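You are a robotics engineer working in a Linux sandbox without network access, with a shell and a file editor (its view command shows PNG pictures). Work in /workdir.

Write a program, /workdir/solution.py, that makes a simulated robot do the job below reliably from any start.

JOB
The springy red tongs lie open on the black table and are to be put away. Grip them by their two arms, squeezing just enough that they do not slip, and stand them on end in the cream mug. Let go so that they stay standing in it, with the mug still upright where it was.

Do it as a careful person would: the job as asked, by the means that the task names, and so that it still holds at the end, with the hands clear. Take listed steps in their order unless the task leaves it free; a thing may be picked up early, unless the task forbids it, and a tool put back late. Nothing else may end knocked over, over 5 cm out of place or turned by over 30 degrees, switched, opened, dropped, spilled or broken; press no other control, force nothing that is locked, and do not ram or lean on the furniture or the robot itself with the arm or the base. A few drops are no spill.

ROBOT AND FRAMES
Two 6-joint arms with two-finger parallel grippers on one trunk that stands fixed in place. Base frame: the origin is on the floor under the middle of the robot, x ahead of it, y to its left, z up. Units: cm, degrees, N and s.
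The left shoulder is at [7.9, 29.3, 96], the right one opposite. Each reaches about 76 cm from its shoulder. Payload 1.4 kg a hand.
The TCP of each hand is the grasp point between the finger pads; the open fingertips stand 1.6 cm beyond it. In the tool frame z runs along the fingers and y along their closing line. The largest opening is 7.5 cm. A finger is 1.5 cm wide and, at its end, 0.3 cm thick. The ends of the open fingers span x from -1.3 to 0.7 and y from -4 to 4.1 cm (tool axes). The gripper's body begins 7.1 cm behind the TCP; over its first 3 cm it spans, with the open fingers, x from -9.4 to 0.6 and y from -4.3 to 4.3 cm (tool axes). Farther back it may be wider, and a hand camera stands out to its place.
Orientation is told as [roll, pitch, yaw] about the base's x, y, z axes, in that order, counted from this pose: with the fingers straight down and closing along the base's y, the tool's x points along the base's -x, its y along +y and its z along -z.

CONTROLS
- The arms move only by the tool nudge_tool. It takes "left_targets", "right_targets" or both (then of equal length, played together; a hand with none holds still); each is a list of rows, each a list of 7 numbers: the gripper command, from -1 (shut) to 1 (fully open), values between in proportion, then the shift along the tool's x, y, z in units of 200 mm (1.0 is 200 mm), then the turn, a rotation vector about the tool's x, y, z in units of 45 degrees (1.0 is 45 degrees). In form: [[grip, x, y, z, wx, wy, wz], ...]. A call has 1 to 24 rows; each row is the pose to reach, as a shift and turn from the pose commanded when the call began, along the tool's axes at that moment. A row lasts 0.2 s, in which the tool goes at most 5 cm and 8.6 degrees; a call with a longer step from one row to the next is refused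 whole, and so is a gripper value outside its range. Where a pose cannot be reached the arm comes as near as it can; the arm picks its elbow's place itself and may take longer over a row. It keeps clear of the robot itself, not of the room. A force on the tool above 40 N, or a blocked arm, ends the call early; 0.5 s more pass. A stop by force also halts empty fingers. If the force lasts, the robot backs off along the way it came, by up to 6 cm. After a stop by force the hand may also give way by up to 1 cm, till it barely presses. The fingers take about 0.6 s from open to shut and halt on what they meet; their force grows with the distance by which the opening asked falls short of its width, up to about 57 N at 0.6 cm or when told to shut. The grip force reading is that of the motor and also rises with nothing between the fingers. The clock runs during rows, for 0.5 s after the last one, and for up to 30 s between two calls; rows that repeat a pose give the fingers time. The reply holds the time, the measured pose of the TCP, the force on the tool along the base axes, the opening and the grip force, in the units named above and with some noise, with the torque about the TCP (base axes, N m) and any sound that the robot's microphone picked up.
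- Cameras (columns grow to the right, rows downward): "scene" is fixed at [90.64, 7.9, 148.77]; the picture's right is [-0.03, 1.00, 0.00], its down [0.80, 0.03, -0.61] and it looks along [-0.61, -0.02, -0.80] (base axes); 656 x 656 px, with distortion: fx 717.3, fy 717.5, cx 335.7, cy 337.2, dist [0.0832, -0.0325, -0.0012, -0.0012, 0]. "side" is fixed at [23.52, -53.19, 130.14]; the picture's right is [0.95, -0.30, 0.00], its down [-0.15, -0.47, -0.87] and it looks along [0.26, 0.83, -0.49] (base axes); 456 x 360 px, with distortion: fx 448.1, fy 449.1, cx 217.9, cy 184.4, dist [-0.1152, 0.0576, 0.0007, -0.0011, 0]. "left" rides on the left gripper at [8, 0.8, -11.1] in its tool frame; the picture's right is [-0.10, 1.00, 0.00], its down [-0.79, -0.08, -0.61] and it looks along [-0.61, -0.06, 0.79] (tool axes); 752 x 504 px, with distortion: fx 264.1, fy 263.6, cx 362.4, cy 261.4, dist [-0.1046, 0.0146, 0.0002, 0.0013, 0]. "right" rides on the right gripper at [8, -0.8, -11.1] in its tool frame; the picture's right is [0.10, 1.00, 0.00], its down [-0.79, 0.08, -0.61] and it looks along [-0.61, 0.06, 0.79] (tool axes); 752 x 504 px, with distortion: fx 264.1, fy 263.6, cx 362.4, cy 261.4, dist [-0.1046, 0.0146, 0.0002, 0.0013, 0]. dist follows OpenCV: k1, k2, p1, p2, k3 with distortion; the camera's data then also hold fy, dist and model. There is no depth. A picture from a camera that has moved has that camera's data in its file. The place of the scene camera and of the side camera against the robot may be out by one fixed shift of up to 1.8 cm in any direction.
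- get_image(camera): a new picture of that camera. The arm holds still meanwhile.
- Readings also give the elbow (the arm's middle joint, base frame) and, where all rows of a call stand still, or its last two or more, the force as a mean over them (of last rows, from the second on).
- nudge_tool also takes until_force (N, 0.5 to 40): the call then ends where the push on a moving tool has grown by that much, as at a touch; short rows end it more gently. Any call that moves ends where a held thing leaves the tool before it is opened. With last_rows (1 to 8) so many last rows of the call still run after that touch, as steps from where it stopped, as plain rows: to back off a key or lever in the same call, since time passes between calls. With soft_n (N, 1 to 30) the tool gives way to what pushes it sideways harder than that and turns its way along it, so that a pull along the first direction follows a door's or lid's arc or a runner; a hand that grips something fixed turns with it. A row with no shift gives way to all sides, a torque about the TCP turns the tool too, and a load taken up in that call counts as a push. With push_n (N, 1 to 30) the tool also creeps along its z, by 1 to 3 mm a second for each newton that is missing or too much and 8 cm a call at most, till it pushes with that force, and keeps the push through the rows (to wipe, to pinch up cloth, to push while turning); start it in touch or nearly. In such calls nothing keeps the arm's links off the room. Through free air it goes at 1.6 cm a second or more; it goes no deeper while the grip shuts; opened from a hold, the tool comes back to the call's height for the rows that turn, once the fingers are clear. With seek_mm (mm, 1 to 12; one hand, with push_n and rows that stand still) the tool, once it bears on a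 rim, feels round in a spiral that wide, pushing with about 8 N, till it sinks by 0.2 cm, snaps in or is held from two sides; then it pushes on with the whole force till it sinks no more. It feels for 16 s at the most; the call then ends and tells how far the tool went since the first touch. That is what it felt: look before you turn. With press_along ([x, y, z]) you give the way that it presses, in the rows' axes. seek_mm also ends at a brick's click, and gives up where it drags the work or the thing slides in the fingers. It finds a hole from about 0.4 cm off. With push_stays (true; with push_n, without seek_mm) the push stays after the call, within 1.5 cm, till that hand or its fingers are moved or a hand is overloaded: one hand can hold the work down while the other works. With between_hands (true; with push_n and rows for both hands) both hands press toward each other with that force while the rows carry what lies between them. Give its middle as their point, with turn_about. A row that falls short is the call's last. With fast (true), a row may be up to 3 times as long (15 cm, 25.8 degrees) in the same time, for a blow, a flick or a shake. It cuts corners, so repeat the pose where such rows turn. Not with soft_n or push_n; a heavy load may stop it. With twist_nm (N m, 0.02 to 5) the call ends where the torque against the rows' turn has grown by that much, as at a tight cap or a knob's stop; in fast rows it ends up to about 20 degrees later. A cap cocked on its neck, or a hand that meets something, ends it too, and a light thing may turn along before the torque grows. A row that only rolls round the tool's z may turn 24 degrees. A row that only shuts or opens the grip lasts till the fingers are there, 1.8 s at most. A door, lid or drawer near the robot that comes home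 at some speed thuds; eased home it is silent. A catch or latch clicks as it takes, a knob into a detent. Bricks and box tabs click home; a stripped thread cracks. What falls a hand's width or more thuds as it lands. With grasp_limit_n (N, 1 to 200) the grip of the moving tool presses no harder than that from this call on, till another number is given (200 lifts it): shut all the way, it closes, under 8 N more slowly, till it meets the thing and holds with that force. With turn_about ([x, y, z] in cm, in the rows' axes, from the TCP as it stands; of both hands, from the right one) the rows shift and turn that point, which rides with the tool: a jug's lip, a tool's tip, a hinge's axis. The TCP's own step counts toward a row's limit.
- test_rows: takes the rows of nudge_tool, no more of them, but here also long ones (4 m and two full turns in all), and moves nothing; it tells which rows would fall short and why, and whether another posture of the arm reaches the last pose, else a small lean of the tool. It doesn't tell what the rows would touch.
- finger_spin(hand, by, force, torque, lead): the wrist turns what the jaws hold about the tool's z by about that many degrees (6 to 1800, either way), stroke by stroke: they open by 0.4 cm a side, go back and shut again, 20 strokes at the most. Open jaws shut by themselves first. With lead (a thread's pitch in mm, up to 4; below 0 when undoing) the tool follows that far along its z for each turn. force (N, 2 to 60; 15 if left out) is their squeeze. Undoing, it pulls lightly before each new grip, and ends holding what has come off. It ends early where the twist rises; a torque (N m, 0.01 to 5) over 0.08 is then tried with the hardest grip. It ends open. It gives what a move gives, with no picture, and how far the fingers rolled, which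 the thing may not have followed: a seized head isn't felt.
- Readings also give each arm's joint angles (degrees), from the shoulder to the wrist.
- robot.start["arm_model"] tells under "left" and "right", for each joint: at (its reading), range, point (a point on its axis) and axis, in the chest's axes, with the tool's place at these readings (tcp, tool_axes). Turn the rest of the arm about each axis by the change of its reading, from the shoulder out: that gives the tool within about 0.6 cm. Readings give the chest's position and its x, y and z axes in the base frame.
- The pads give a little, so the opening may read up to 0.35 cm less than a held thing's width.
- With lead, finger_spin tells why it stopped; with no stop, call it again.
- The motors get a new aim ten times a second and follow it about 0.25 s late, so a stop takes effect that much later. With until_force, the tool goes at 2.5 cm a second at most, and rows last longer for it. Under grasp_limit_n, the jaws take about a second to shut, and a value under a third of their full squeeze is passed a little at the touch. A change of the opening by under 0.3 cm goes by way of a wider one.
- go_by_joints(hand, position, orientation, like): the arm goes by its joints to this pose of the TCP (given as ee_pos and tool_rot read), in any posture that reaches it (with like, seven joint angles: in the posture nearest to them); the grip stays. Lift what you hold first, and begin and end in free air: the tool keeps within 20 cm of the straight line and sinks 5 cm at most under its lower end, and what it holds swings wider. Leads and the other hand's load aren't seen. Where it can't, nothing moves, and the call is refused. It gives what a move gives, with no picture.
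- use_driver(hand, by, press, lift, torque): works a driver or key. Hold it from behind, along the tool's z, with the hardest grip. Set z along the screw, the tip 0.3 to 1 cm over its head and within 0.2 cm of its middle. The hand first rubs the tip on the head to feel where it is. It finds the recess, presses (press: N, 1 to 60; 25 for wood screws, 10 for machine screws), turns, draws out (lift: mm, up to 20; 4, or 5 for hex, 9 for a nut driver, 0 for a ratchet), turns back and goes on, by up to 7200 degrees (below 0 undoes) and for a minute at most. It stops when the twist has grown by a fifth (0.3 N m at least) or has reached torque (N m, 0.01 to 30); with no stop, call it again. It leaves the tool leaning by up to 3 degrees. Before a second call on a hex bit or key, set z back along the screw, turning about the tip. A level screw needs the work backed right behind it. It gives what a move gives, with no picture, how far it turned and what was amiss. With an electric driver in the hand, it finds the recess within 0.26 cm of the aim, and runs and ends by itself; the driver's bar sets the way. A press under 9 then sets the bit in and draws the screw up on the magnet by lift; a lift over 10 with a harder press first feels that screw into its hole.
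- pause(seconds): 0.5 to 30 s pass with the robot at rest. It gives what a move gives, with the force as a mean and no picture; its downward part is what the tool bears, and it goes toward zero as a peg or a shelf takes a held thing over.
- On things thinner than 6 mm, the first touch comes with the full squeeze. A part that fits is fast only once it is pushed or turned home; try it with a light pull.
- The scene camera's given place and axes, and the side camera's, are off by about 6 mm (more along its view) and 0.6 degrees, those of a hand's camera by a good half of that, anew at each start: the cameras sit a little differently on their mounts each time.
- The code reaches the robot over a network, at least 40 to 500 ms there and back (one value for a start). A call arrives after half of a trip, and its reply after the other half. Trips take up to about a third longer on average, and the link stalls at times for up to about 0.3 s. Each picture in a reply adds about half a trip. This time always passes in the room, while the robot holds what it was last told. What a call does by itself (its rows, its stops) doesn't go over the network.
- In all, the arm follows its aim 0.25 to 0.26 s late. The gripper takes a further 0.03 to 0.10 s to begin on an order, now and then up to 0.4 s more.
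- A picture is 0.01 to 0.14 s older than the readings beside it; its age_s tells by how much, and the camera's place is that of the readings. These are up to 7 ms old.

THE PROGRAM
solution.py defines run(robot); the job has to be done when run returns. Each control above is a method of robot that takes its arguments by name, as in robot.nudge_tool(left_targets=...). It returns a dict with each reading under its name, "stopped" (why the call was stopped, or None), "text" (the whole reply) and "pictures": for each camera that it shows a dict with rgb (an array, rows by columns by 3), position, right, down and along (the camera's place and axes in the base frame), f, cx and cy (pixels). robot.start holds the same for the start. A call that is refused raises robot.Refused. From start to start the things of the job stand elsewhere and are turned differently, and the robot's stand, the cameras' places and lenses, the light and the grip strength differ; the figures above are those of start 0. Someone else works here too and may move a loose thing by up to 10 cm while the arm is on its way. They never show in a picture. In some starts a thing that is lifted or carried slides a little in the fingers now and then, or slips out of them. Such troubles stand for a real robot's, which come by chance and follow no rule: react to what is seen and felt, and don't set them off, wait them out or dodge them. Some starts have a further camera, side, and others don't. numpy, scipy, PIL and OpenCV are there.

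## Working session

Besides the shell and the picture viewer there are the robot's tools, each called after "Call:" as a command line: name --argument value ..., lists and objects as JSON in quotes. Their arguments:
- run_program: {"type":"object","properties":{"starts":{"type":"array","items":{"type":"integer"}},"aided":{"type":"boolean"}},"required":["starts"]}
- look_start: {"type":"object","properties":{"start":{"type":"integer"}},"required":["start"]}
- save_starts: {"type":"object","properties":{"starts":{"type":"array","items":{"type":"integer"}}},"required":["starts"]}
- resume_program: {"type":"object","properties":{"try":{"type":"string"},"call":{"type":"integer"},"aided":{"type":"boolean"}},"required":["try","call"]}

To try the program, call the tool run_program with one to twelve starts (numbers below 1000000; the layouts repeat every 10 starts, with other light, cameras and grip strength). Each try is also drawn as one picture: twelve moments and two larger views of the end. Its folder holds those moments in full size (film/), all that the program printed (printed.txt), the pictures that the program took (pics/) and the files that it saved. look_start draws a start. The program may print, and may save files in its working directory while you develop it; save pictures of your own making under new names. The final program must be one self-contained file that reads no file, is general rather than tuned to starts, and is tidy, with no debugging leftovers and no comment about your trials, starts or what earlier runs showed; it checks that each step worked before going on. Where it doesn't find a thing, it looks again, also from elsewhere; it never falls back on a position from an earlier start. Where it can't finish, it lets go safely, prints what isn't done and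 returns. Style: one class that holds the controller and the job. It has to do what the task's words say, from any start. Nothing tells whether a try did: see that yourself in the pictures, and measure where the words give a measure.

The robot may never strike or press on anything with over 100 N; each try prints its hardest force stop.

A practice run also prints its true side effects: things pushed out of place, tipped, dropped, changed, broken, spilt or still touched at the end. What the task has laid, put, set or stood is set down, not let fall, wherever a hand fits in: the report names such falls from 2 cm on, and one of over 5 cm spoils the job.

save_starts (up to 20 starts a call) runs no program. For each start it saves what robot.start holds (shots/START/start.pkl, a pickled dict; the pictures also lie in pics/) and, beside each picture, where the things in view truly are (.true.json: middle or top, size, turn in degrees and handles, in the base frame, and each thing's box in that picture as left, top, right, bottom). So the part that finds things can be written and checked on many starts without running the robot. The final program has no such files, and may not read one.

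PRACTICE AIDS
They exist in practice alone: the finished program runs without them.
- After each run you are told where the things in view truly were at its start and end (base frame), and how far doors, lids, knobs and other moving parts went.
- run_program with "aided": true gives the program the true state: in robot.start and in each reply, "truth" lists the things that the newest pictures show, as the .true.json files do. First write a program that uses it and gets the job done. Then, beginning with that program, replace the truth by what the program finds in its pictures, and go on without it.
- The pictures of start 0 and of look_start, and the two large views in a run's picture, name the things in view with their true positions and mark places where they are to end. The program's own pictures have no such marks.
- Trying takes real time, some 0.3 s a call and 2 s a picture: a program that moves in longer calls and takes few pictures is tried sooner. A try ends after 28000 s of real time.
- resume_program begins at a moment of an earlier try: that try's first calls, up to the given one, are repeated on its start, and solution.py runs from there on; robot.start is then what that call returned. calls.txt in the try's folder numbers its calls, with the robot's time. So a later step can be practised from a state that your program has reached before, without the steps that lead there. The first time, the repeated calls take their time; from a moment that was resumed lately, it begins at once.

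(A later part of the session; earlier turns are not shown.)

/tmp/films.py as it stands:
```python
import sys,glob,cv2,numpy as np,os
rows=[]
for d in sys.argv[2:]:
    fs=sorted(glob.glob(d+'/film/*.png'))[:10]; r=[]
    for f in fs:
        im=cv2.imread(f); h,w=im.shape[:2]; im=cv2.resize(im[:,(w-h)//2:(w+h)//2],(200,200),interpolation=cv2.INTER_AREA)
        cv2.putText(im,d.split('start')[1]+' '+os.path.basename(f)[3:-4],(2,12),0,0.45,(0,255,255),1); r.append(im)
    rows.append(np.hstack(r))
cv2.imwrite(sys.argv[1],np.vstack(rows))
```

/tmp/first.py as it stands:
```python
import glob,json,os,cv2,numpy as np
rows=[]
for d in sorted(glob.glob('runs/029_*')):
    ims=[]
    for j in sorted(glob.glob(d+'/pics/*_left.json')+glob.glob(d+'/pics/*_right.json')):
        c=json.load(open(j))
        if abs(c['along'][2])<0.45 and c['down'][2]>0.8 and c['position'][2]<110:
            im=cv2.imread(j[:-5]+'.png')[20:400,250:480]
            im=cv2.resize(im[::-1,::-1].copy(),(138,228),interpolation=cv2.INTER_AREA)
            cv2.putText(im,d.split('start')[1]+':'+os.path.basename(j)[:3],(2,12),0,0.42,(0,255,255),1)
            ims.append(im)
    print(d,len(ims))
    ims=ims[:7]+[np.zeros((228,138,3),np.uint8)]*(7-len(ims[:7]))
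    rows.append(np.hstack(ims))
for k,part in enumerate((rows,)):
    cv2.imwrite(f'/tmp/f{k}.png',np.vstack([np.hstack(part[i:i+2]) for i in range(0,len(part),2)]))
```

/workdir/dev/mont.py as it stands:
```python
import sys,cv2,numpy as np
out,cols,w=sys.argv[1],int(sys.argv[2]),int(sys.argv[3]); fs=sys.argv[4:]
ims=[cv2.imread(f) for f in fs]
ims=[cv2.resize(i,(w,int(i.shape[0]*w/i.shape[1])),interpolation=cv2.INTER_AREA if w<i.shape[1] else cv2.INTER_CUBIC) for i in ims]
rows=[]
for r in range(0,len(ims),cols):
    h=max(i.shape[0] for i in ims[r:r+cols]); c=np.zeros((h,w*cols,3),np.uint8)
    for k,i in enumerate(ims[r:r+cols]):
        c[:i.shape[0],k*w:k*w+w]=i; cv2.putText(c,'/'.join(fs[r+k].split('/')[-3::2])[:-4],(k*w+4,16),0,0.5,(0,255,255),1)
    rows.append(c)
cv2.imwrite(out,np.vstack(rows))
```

View /tmp/films.png

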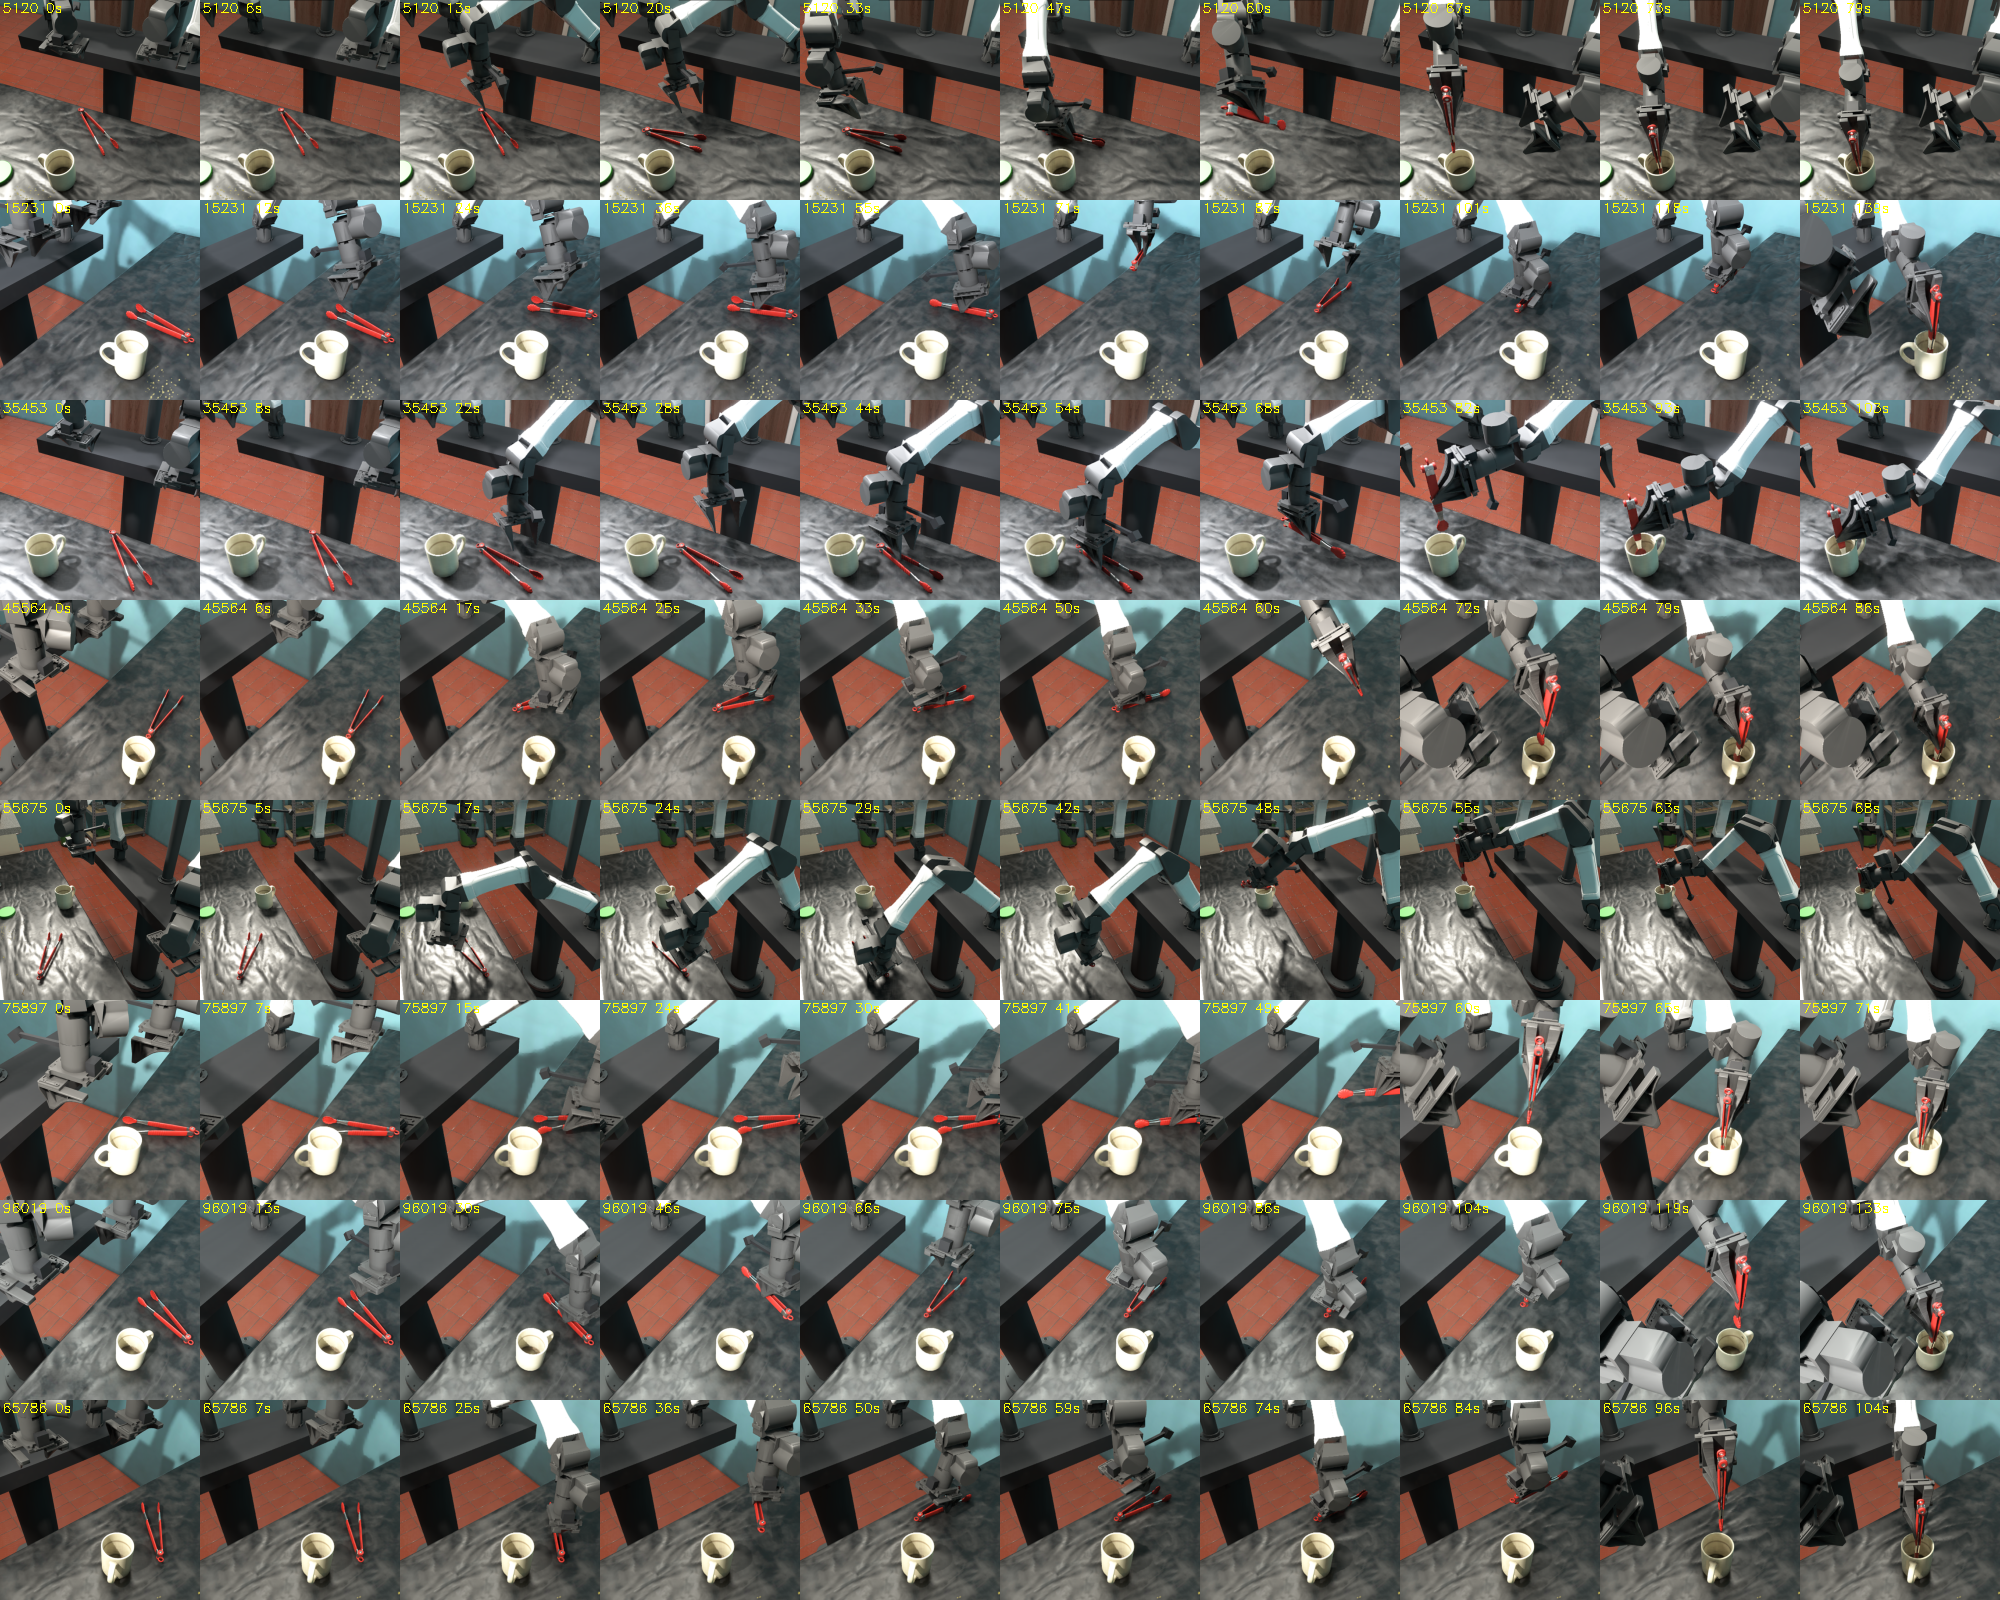

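Call:
run_program --starts '[700130,711241,722352,733463,744574,755685,766796,777807,788918,799029,810144,821259]'

```text
start 700130: the program ran to its end; ended at 85 s after 53 calls; force stops 0; side effects: none; picture: runs/030_start700130/film.png
truly, at the start (base frame, cm): tongs middle [45.7, 6.9, 77.5], turned 53.0 degrees; used mug top [65.8, 4.1, 76.7], turned -97.0 degrees; mug middle [65.6, 2.3, 80.7], turned -97.0 degrees
truly, at the end (base frame, cm): tongs middle [65.3, 3.2, 86.9], turned 117.0 degrees; used mug top [65.8, 4.1, 76.7], turned -97.0 degrees
truly, parts that move: scale tare button slides from 0 (shut) to 2 (open) mm: -0 at the start, -0 to -0 on the way, -0 at the end; syrup pump slides from 0 (shut) to 13 (open) mm: -0 at the start, -0 to -0 on the way, -0 at the end; scale power button slides from 0 (shut) to 2 (open) mm: -0 at the start, -0 to -0 on the way, -0 at the end
Done: the tongs stand in the mug.

start 711241: the program ran to its end; ended at 128 s after 90 calls; force stops 0; side effects: none; picture: runs/030_start711241/film.png
truly, at the start (base frame, cm): tongs middle [58.2, 11.6, 77.5], turned 173.0 degrees; used mug top [59.5, -6.0, 76.7], turned -149.0 degrees; mug middle [58.0, -6.9, 80.7], turned -149.0 degrees; small screw lid middle [66.0, -19.0, 76.7], turned -90.0 degrees
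truly, at the end (base frame, cm): tongs middle [58.5, -6.7, 87.0], turned -18.0 degrees; used mug top [59.5, -6.0, 76.7], turned -149.0 degrees; stalk end middle [65.2, 24.8, 76.1], turned 60.0 degrees; mug middle [57.9, -6.9, 80.7], turned -149.0 degrees; small screw lid middle [66.0, -19.0, 76.7], turned -90.0 degrees
truly, parts that move: scale tare button slides from 0 (shut) to 2 (open) mm: -0 at the start, -0 to -0 on the way, -0 at the end; scale power button slides from 0 (shut) to 2 (open) mm: -0 at the start, -0 to -0 on the way, -0 at the end; syrup pump slides from 0 (shut) to 13 (open) mm: -0 at the start, -0 to -0 on the way, -0 at the end
Done: the tongs stand in the mug.

start 722352: the program ran to its end; ended at 85 s after 53 calls; force stops 0; side effects: none; picture: runs/030_start722352/film.png
truly, at the start (base frame, cm): tongs middle [57.3, -2.6, 77.5], turned -78.0 degrees; used mug top [60.6, -20.8, 76.7], turned -77.0 degrees; mug middle [61.0, -22.6, 80.7], turned -77.0 degrees
truly, at the end (base frame, cm): tongs middle [61.4, -21.6, 86.9], turned 113.0 degrees; used mug top [60.6, -20.8, 76.7], turned -77.0 degrees; mug middle [61.0, -22.6, 80.7], turned -77.0 degrees
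truly, parts that move: scale tare button slides from 0 (shut) to 2 (open) mm: -0 at the start, -0 to -0 on the way, -0 at the end; scale power button slides from 0 (shut) to 2 (open) mm: -0 at the start, -0 to -0 on the way, -0 at the end; syrup pump slides from 0 (shut) to 13 (open) mm: -0 at the start, -0 to -0 on the way, -0 at the end
Done: the tongs stand in the mug.

start 733463: the program ran to its end; ended at 79 s after 55 calls; force stops 0; side effects: none; picture: runs/030_start733463/film.png
truly, at the start (base frame, cm): tongs middle [50.5, 13.2, 77.5], turned 48.0 degrees; used mug top [63.1, -7.3, 76.7], turned 160.0 degrees; mug middle [61.4, -6.7, 80.7], turned 160.0 degrees
truly, at the end (base frame, cm): tongs middle [62.2, -8.1, 86.9], turned -33.0 degrees; used mug top [63.1, -7.3, 76.7], turned 160.0 degrees
truly, parts that move: syrup pump slides from 0 (shut) to 13 (open) mm: -0 at the start, -0 to -0 on the way, -0 at the end
Done: the tongs stand in the mug.

start 744574: the program ran to its end; ended at 90 s after 67 calls; force stops 0; side effects: none; picture: runs/030_start744574/film.png
truly, at the start (base frame, cm): tongs middle [59.7, 13.9, 77.5], turned 93.0 degrees; used mug top [63.1, -6.9, 76.7], turned -69.0 degrees; mug middle [63.7, -8.6, 80.7], turned -69.0 degrees
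truly, at the end (base frame, cm): tongs middle [62.5, -7.9, 86.9], turned 140.0 degrees; used mug top [63.0, -6.9, 76.7], turned -69.0 degrees
truly, parts that move: scale tare button slides from 0 (shut) to 2 (open) mm: -0 at the start, -0 to -0 on the way, -0 at the end; scale power button slides from 0 (shut) to 2 (open) mm: -0 at the start, -0 to -0 on the way, -0 at the end; syrup pump slides from 0 (shut) to 13 (open) mm: -0 at the start, -0 to -0 on the way, -0 at the end
Done: the tongs stand in the mug.

start 755685: the program ran to its end; ended at 93 s after 65 calls; force stops 0; side effects: none; picture: runs/030_start755685/film.png
truly, at the start (base frame, cm): tongs middle [60.1, 12.8, 77.5], turned -121.0 degrees; used mug top [44.4, -13.8, 76.7], turned -151.0 degrees; mug middle [42.8, -14.7, 80.7], turned -151.0 degrees
truly, at the end (base frame, cm): tongs middle [44.1, -13.9, 87.2], turned -171.0 degrees; used mug top [44.4, -13.8, 76.7], turned -151.0 degrees; mug middle [42.9, -14.6, 80.7], turned -151.0 degrees
truly, parts that move: scale tare button slides from 0 (shut) to 2 (open) mm: -0 at the start, -0 to -0 on the way, -0 at the end; scale power button slides from 0 (shut) to 2 (open) mm: -0 at the start, -0 to -0 on the way, -0 at the end
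Done: the tongs stand in the mug.

start 766796: the program ran to its end; ended at 120 s after 91 calls; force stops 0; side effects: none; picture: runs/030_start766796/film.png
truly, at the start (base frame, cm): tongs middle [54.1, 16.0, 77.5], turned 144.0 degrees; used mug top [57.5, 0.3, 76.7], turned -51.0 degrees; mug middle [58.6, -1.1, 80.7], turned -51.0 degrees
truly, at the end (base frame, cm): tongs middle [56.9, -0.6, 86.9], turned 166.0 degrees; used mug top [57.5, 0.3, 76.7], turned -51.0 degrees
truly, parts that move: scale tare button slides from 0 (shut) to 2 (open) mm: -0 at the start, -0 to -0 on the way, -0 at the end; syrup pump slides from 0 (shut) to 13 (open) mm: -0 at the start, -0 to -0 on the way, -0 at the end; scale power button slides from 0 (shut) to 2 (open) mm: -0 at the start, -0 to -0 on the way, -0 at the end
Done: the tongs stand in the mug.

start 777807: the program ran to its end; ended at 89 s after 57 calls; force stops 0; side effects: none; picture: runs/030_start777807/film.png
truly, at the start (base frame, cm): tongs middle [44.9, 11.7, 77.5], turned -158.0 degrees; mug middle [39.8, -3.7, 80.7], turned -129.0 degrees; small screw lid middle [66.0, -19.0, 76.7], turned -90.0 degrees
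truly, at the end (base frame, cm): tongs middle [40.0, -2.6, 87.0], turned -163.0 degrees; used mug top [40.9, -2.3, 76.7], turned -129.0 degrees; mug middle [39.8, -3.7, 80.7], turned -129.0 degrees; small screw lid middle [66.0, -19.0, 76.7], turned -90.0 degrees
truly, parts that move: scale tare button slides from 0 (shut) to 2 (open) mm: -0 at the start, -0 to -0 on the way, -0 at the end; scale power button slides from 0 (shut) to 2 (open) mm: -0 at the start, -0 to -0 on the way, -0 at the end
Done: the tongs stand in the mug.

start 788918: the program ran to its end; ended at 88 s after 56 calls; force stops 0; side effects: none; picture: runs/030_start788918/film.png
truly, at the start (base frame, cm): tongs middle [45.4, 11.1, 77.5], turned -147.0 degrees; used mug top [47.4, -10.9, 76.7], turned -136.0 degrees; mug middle [46.1, -12.2, 80.7], turned -136.0 degrees; small screw lid middle [71.0, -14.0, 76.7], turned -90.0 degrees
truly, at the end (base frame, cm): tongs middle [46.7, -11.8, 86.9], turned 72.0 degrees; used mug top [47.4, -10.9, 76.7], turned -136.0 degrees; mug middle [46.1, -12.2, 80.7], turned -136.0 degrees
truly, parts that move: scale tare button slides from 0 (shut) to 2 (open) mm: -0 at the start, -0 to -0 on the way, -0 at the end; scale power button slides from 0 (shut) to 2 (open) mm: -0 at the start, -0 to -0 on the way, -0 at the end
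Done: the tongs stand in the mug.

start 799029: the program ran to its end; ended at 179 s after 111 calls; force stops 0; side effects: none; picture: runs/030_start799029/film.png
truly, at the start (base frame, cm): tongs middle [53.1, 19.8, 77.5], turned 158.0 degrees; mug middle [52.2, 5.0, 80.7], turned 70.0 degrees; small screw lid middle [66.0, -14.0, 76.7], turned -90.0 degrees; leaf crumb middle [66.5, 22.0, 76.1], turned 30.0 degrees
truly, at the end (base frame, cm): tongs middle [51.0, 2.3, 86.9], turned 141.0 degrees; used mug top [51.6, 3.3, 76.7], turned 70.0 degrees; mug middle [52.2, 4.9, 80.7], turned 70.0 degrees
truly, parts that move: scale tare button slides from 0 (shut) to 2 (open) mm: -0 at the start, -0 to -0 on the way, -0 at the end; syrup pump slides from 0 (shut) to 13 (open) mm: -0 at the start, -0 to -0 on the way, -0 at the end; scale power button slides from 0 (shut) to 2 (open) mm: -0 at the start, -0 to -0 on the way, -0 at the end
Done: the tongs stand in the mug.

start 810144: the program ran to its end; ended at 82 s after 60 calls; force stops 0; side effects: none; picture: runs/030_start810144/film.png
truly, at the start (base frame, cm): tongs middle [59.7, 13.9, 77.5], turned 93.0 degrees; used mug top [63.1, -6.9, 76.7], turned -69.0 degrees; mug middle [63.7, -8.6, 80.7], turned -69.0 degrees; stalk end middle [68.9, 39.1, 76.1], turned -55.0 degrees
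truly, at the end (base frame, cm): tongs middle [62.5, -8.0, 86.9], turned 150.0 degrees; used mug top [63.0, -7.0, 76.7], turned -68.0 degrees
truly, parts that move: scale tare button slides from 0 (shut) to 2 (open) mm: -0 at the start, -0 to -0 on the way, -0 at the end; scale power button slides from 0 (shut) to 2 (open) mm: -0 at the start, -0 to -0 on the way, -0 at the end; syrup pump slides from 0 (shut) to 13 (open) mm: -0 at the start, -0 to -0 on the way, -0 at the end
Done: the tongs stand in the mug.

start 821259: the program ran to its end; ended at 126 s after 101 calls; force stops 0; side effects: none; picture: runs/030_start821259/film.png
truly, at the start (base frame, cm): tongs middle [53.1, 19.8, 77.5], turned 158.0 degrees; mug middle [52.2, 5.0, 80.7], turned 70.0 degrees; leaf crumb middle [66.5, 22.0, 76.1], turned 30.0 degrees; leaf crumb middle [70.0, 12.0, 76.1], turned -80.0 degrees
truly, at the end (base frame, cm): tongs middle [51.3, 2.2, 87.0], turned 158.0 degrees; used mug top [51.6, 3.3, 76.7], turned 70.0 degrees; mug middle [52.2, 4.9, 80.7], turned 70.0 degrees
truly, parts that move: scale tare button slides from 0 (shut) to 2 (open) mm: -0 at the start, -0 to -0 on the way, -0 at the end; scale power button slides from 0 (shut) to 2 (open) mm: -0 at the start, -0 to -0 on the way, -0 at the end; syrup pump slides from 0 (shut) to 13 (open) mm: -0 at the start, -0 to -0 on the way, -0 at the end
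Done: the tongs stand in the mug.
```

```bash
cd /workdir && python3 dev/mont.py /tmp/end030.png 4 480 runs/030_*/film/11_*.png && sed -i "s/029_/030_/" /tmp/first.py && python3 /tmp/first.py >/dev/null && python3 /tmp/films.py /tmp/films.png runs/030_start{711241,744574,755685,766796,799029,821259} && cmp solution.py runs/030_start821259/solution.py && cmp solution.py runs/029_start5120/solution.py && echo same
```

```text
same
```

View /tmp/end030.png

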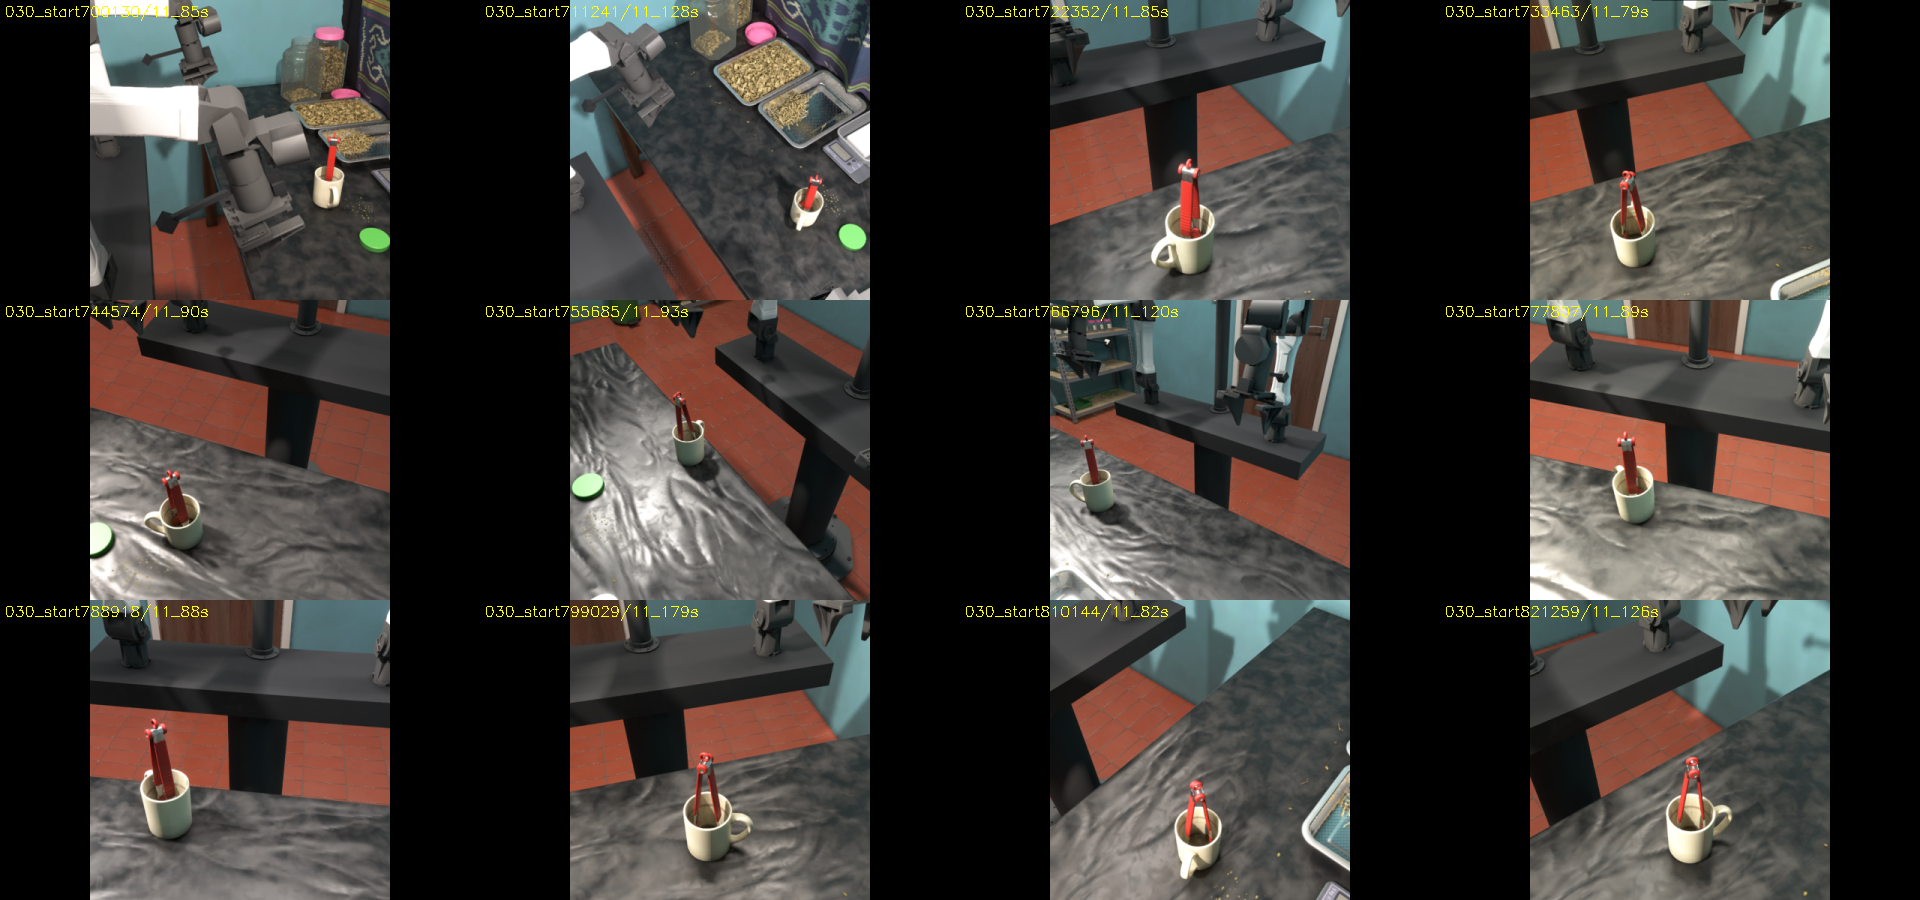

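View /tmp/f0.png

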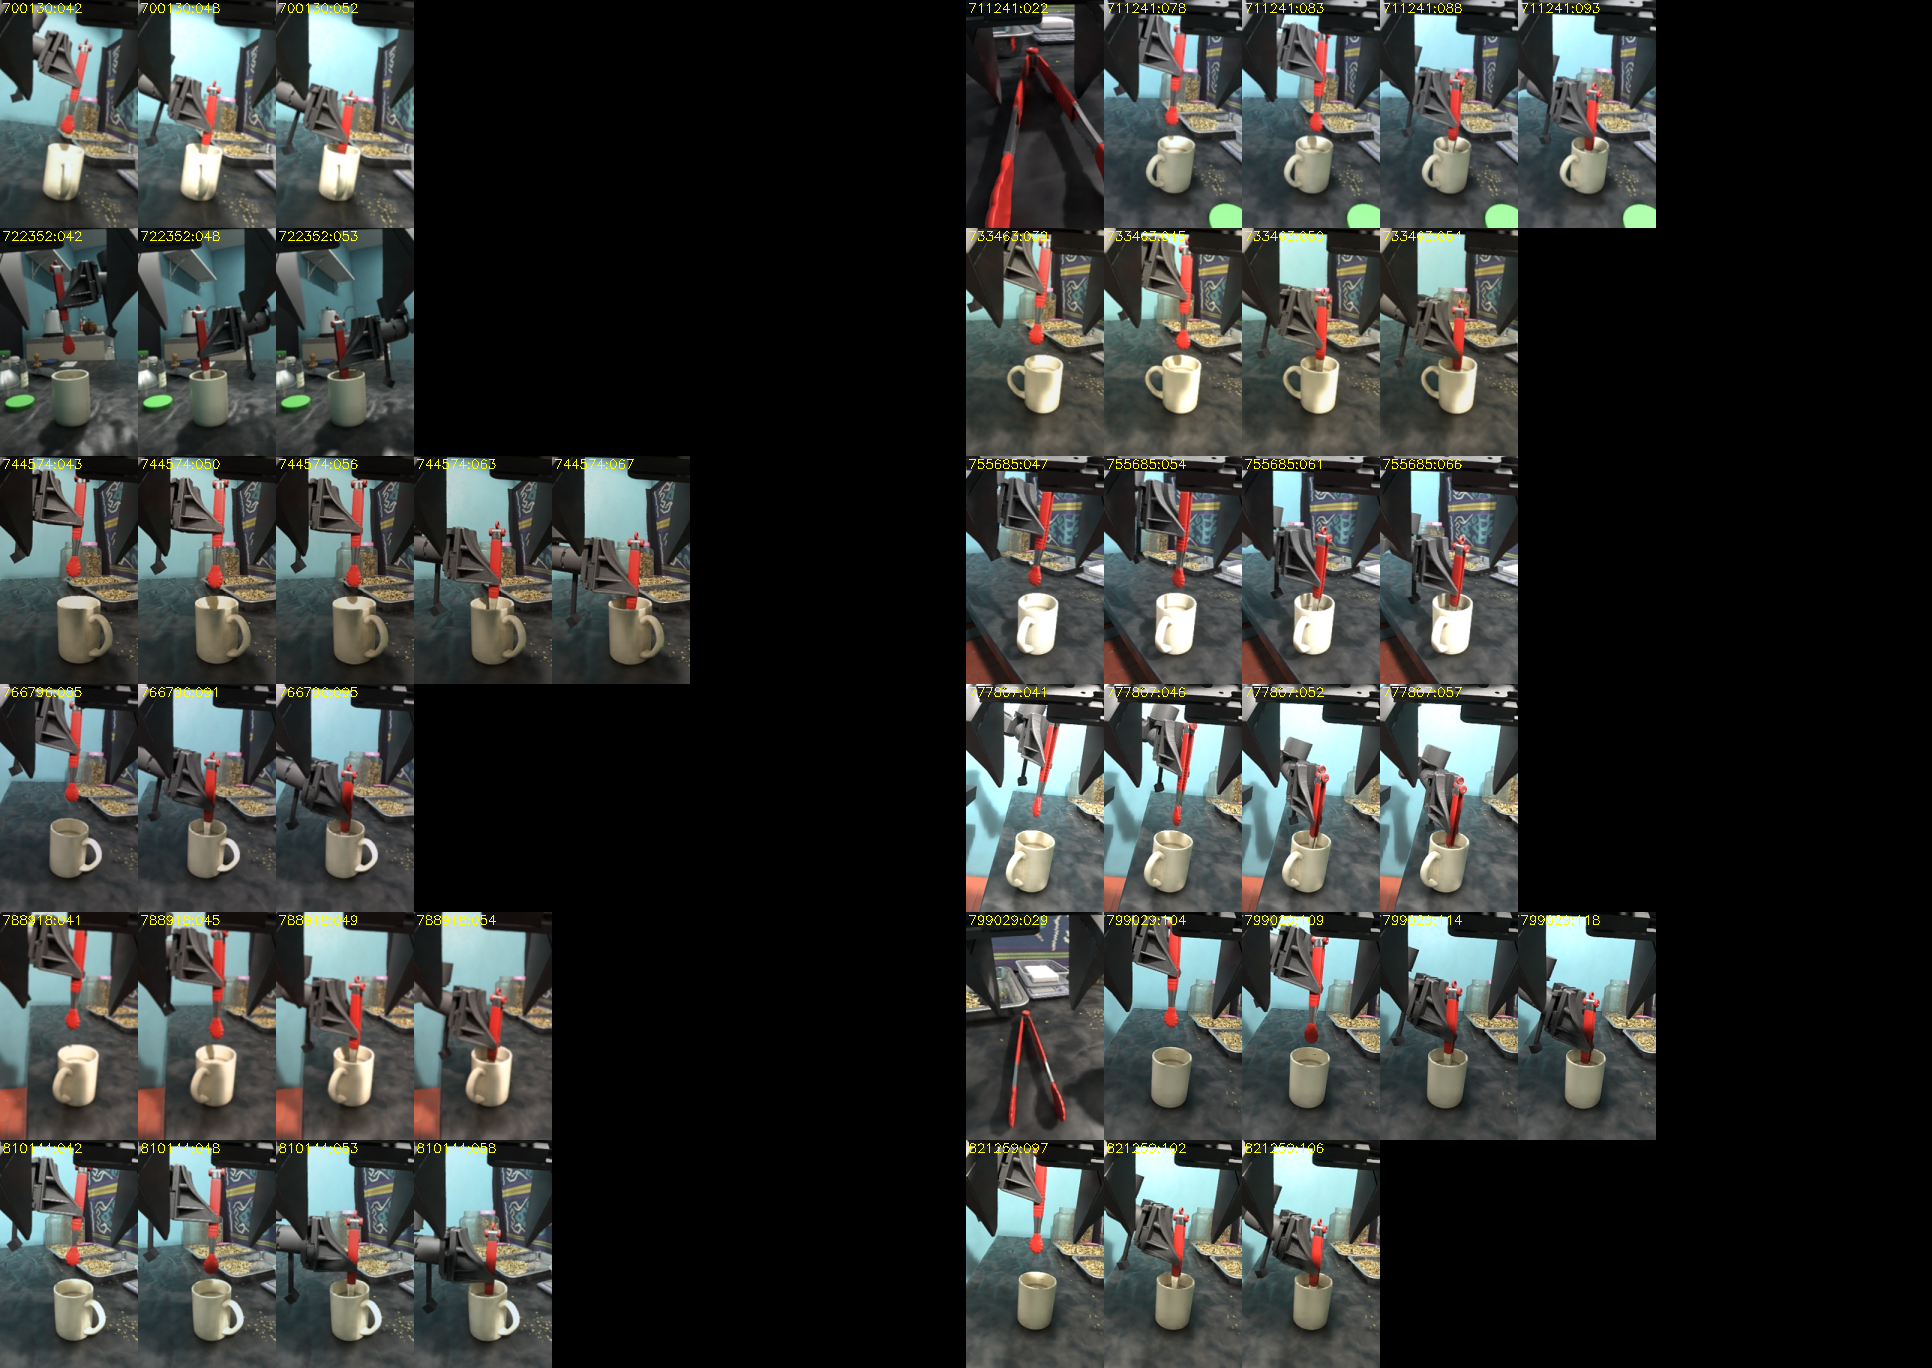

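View /tmp/films.png

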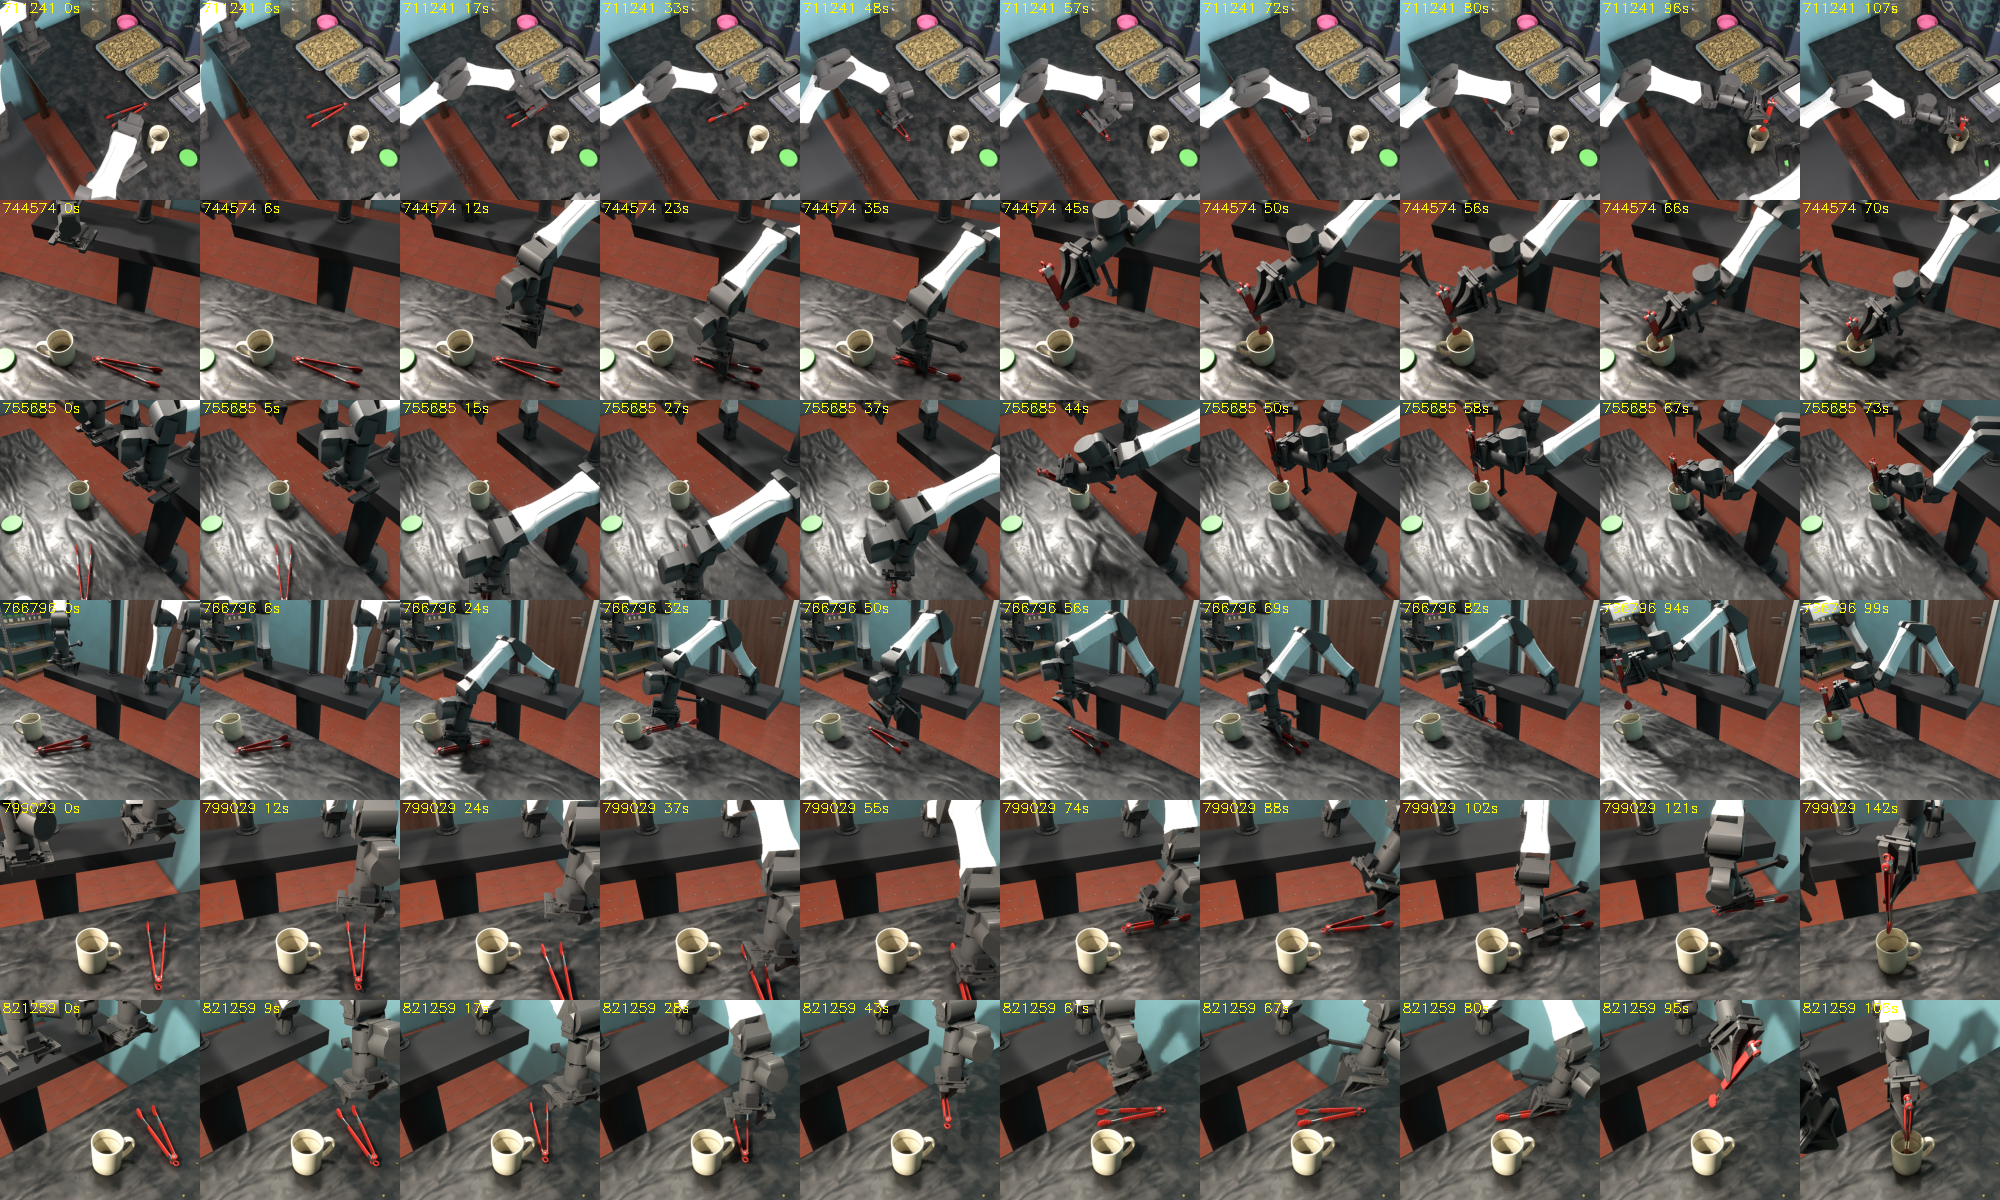

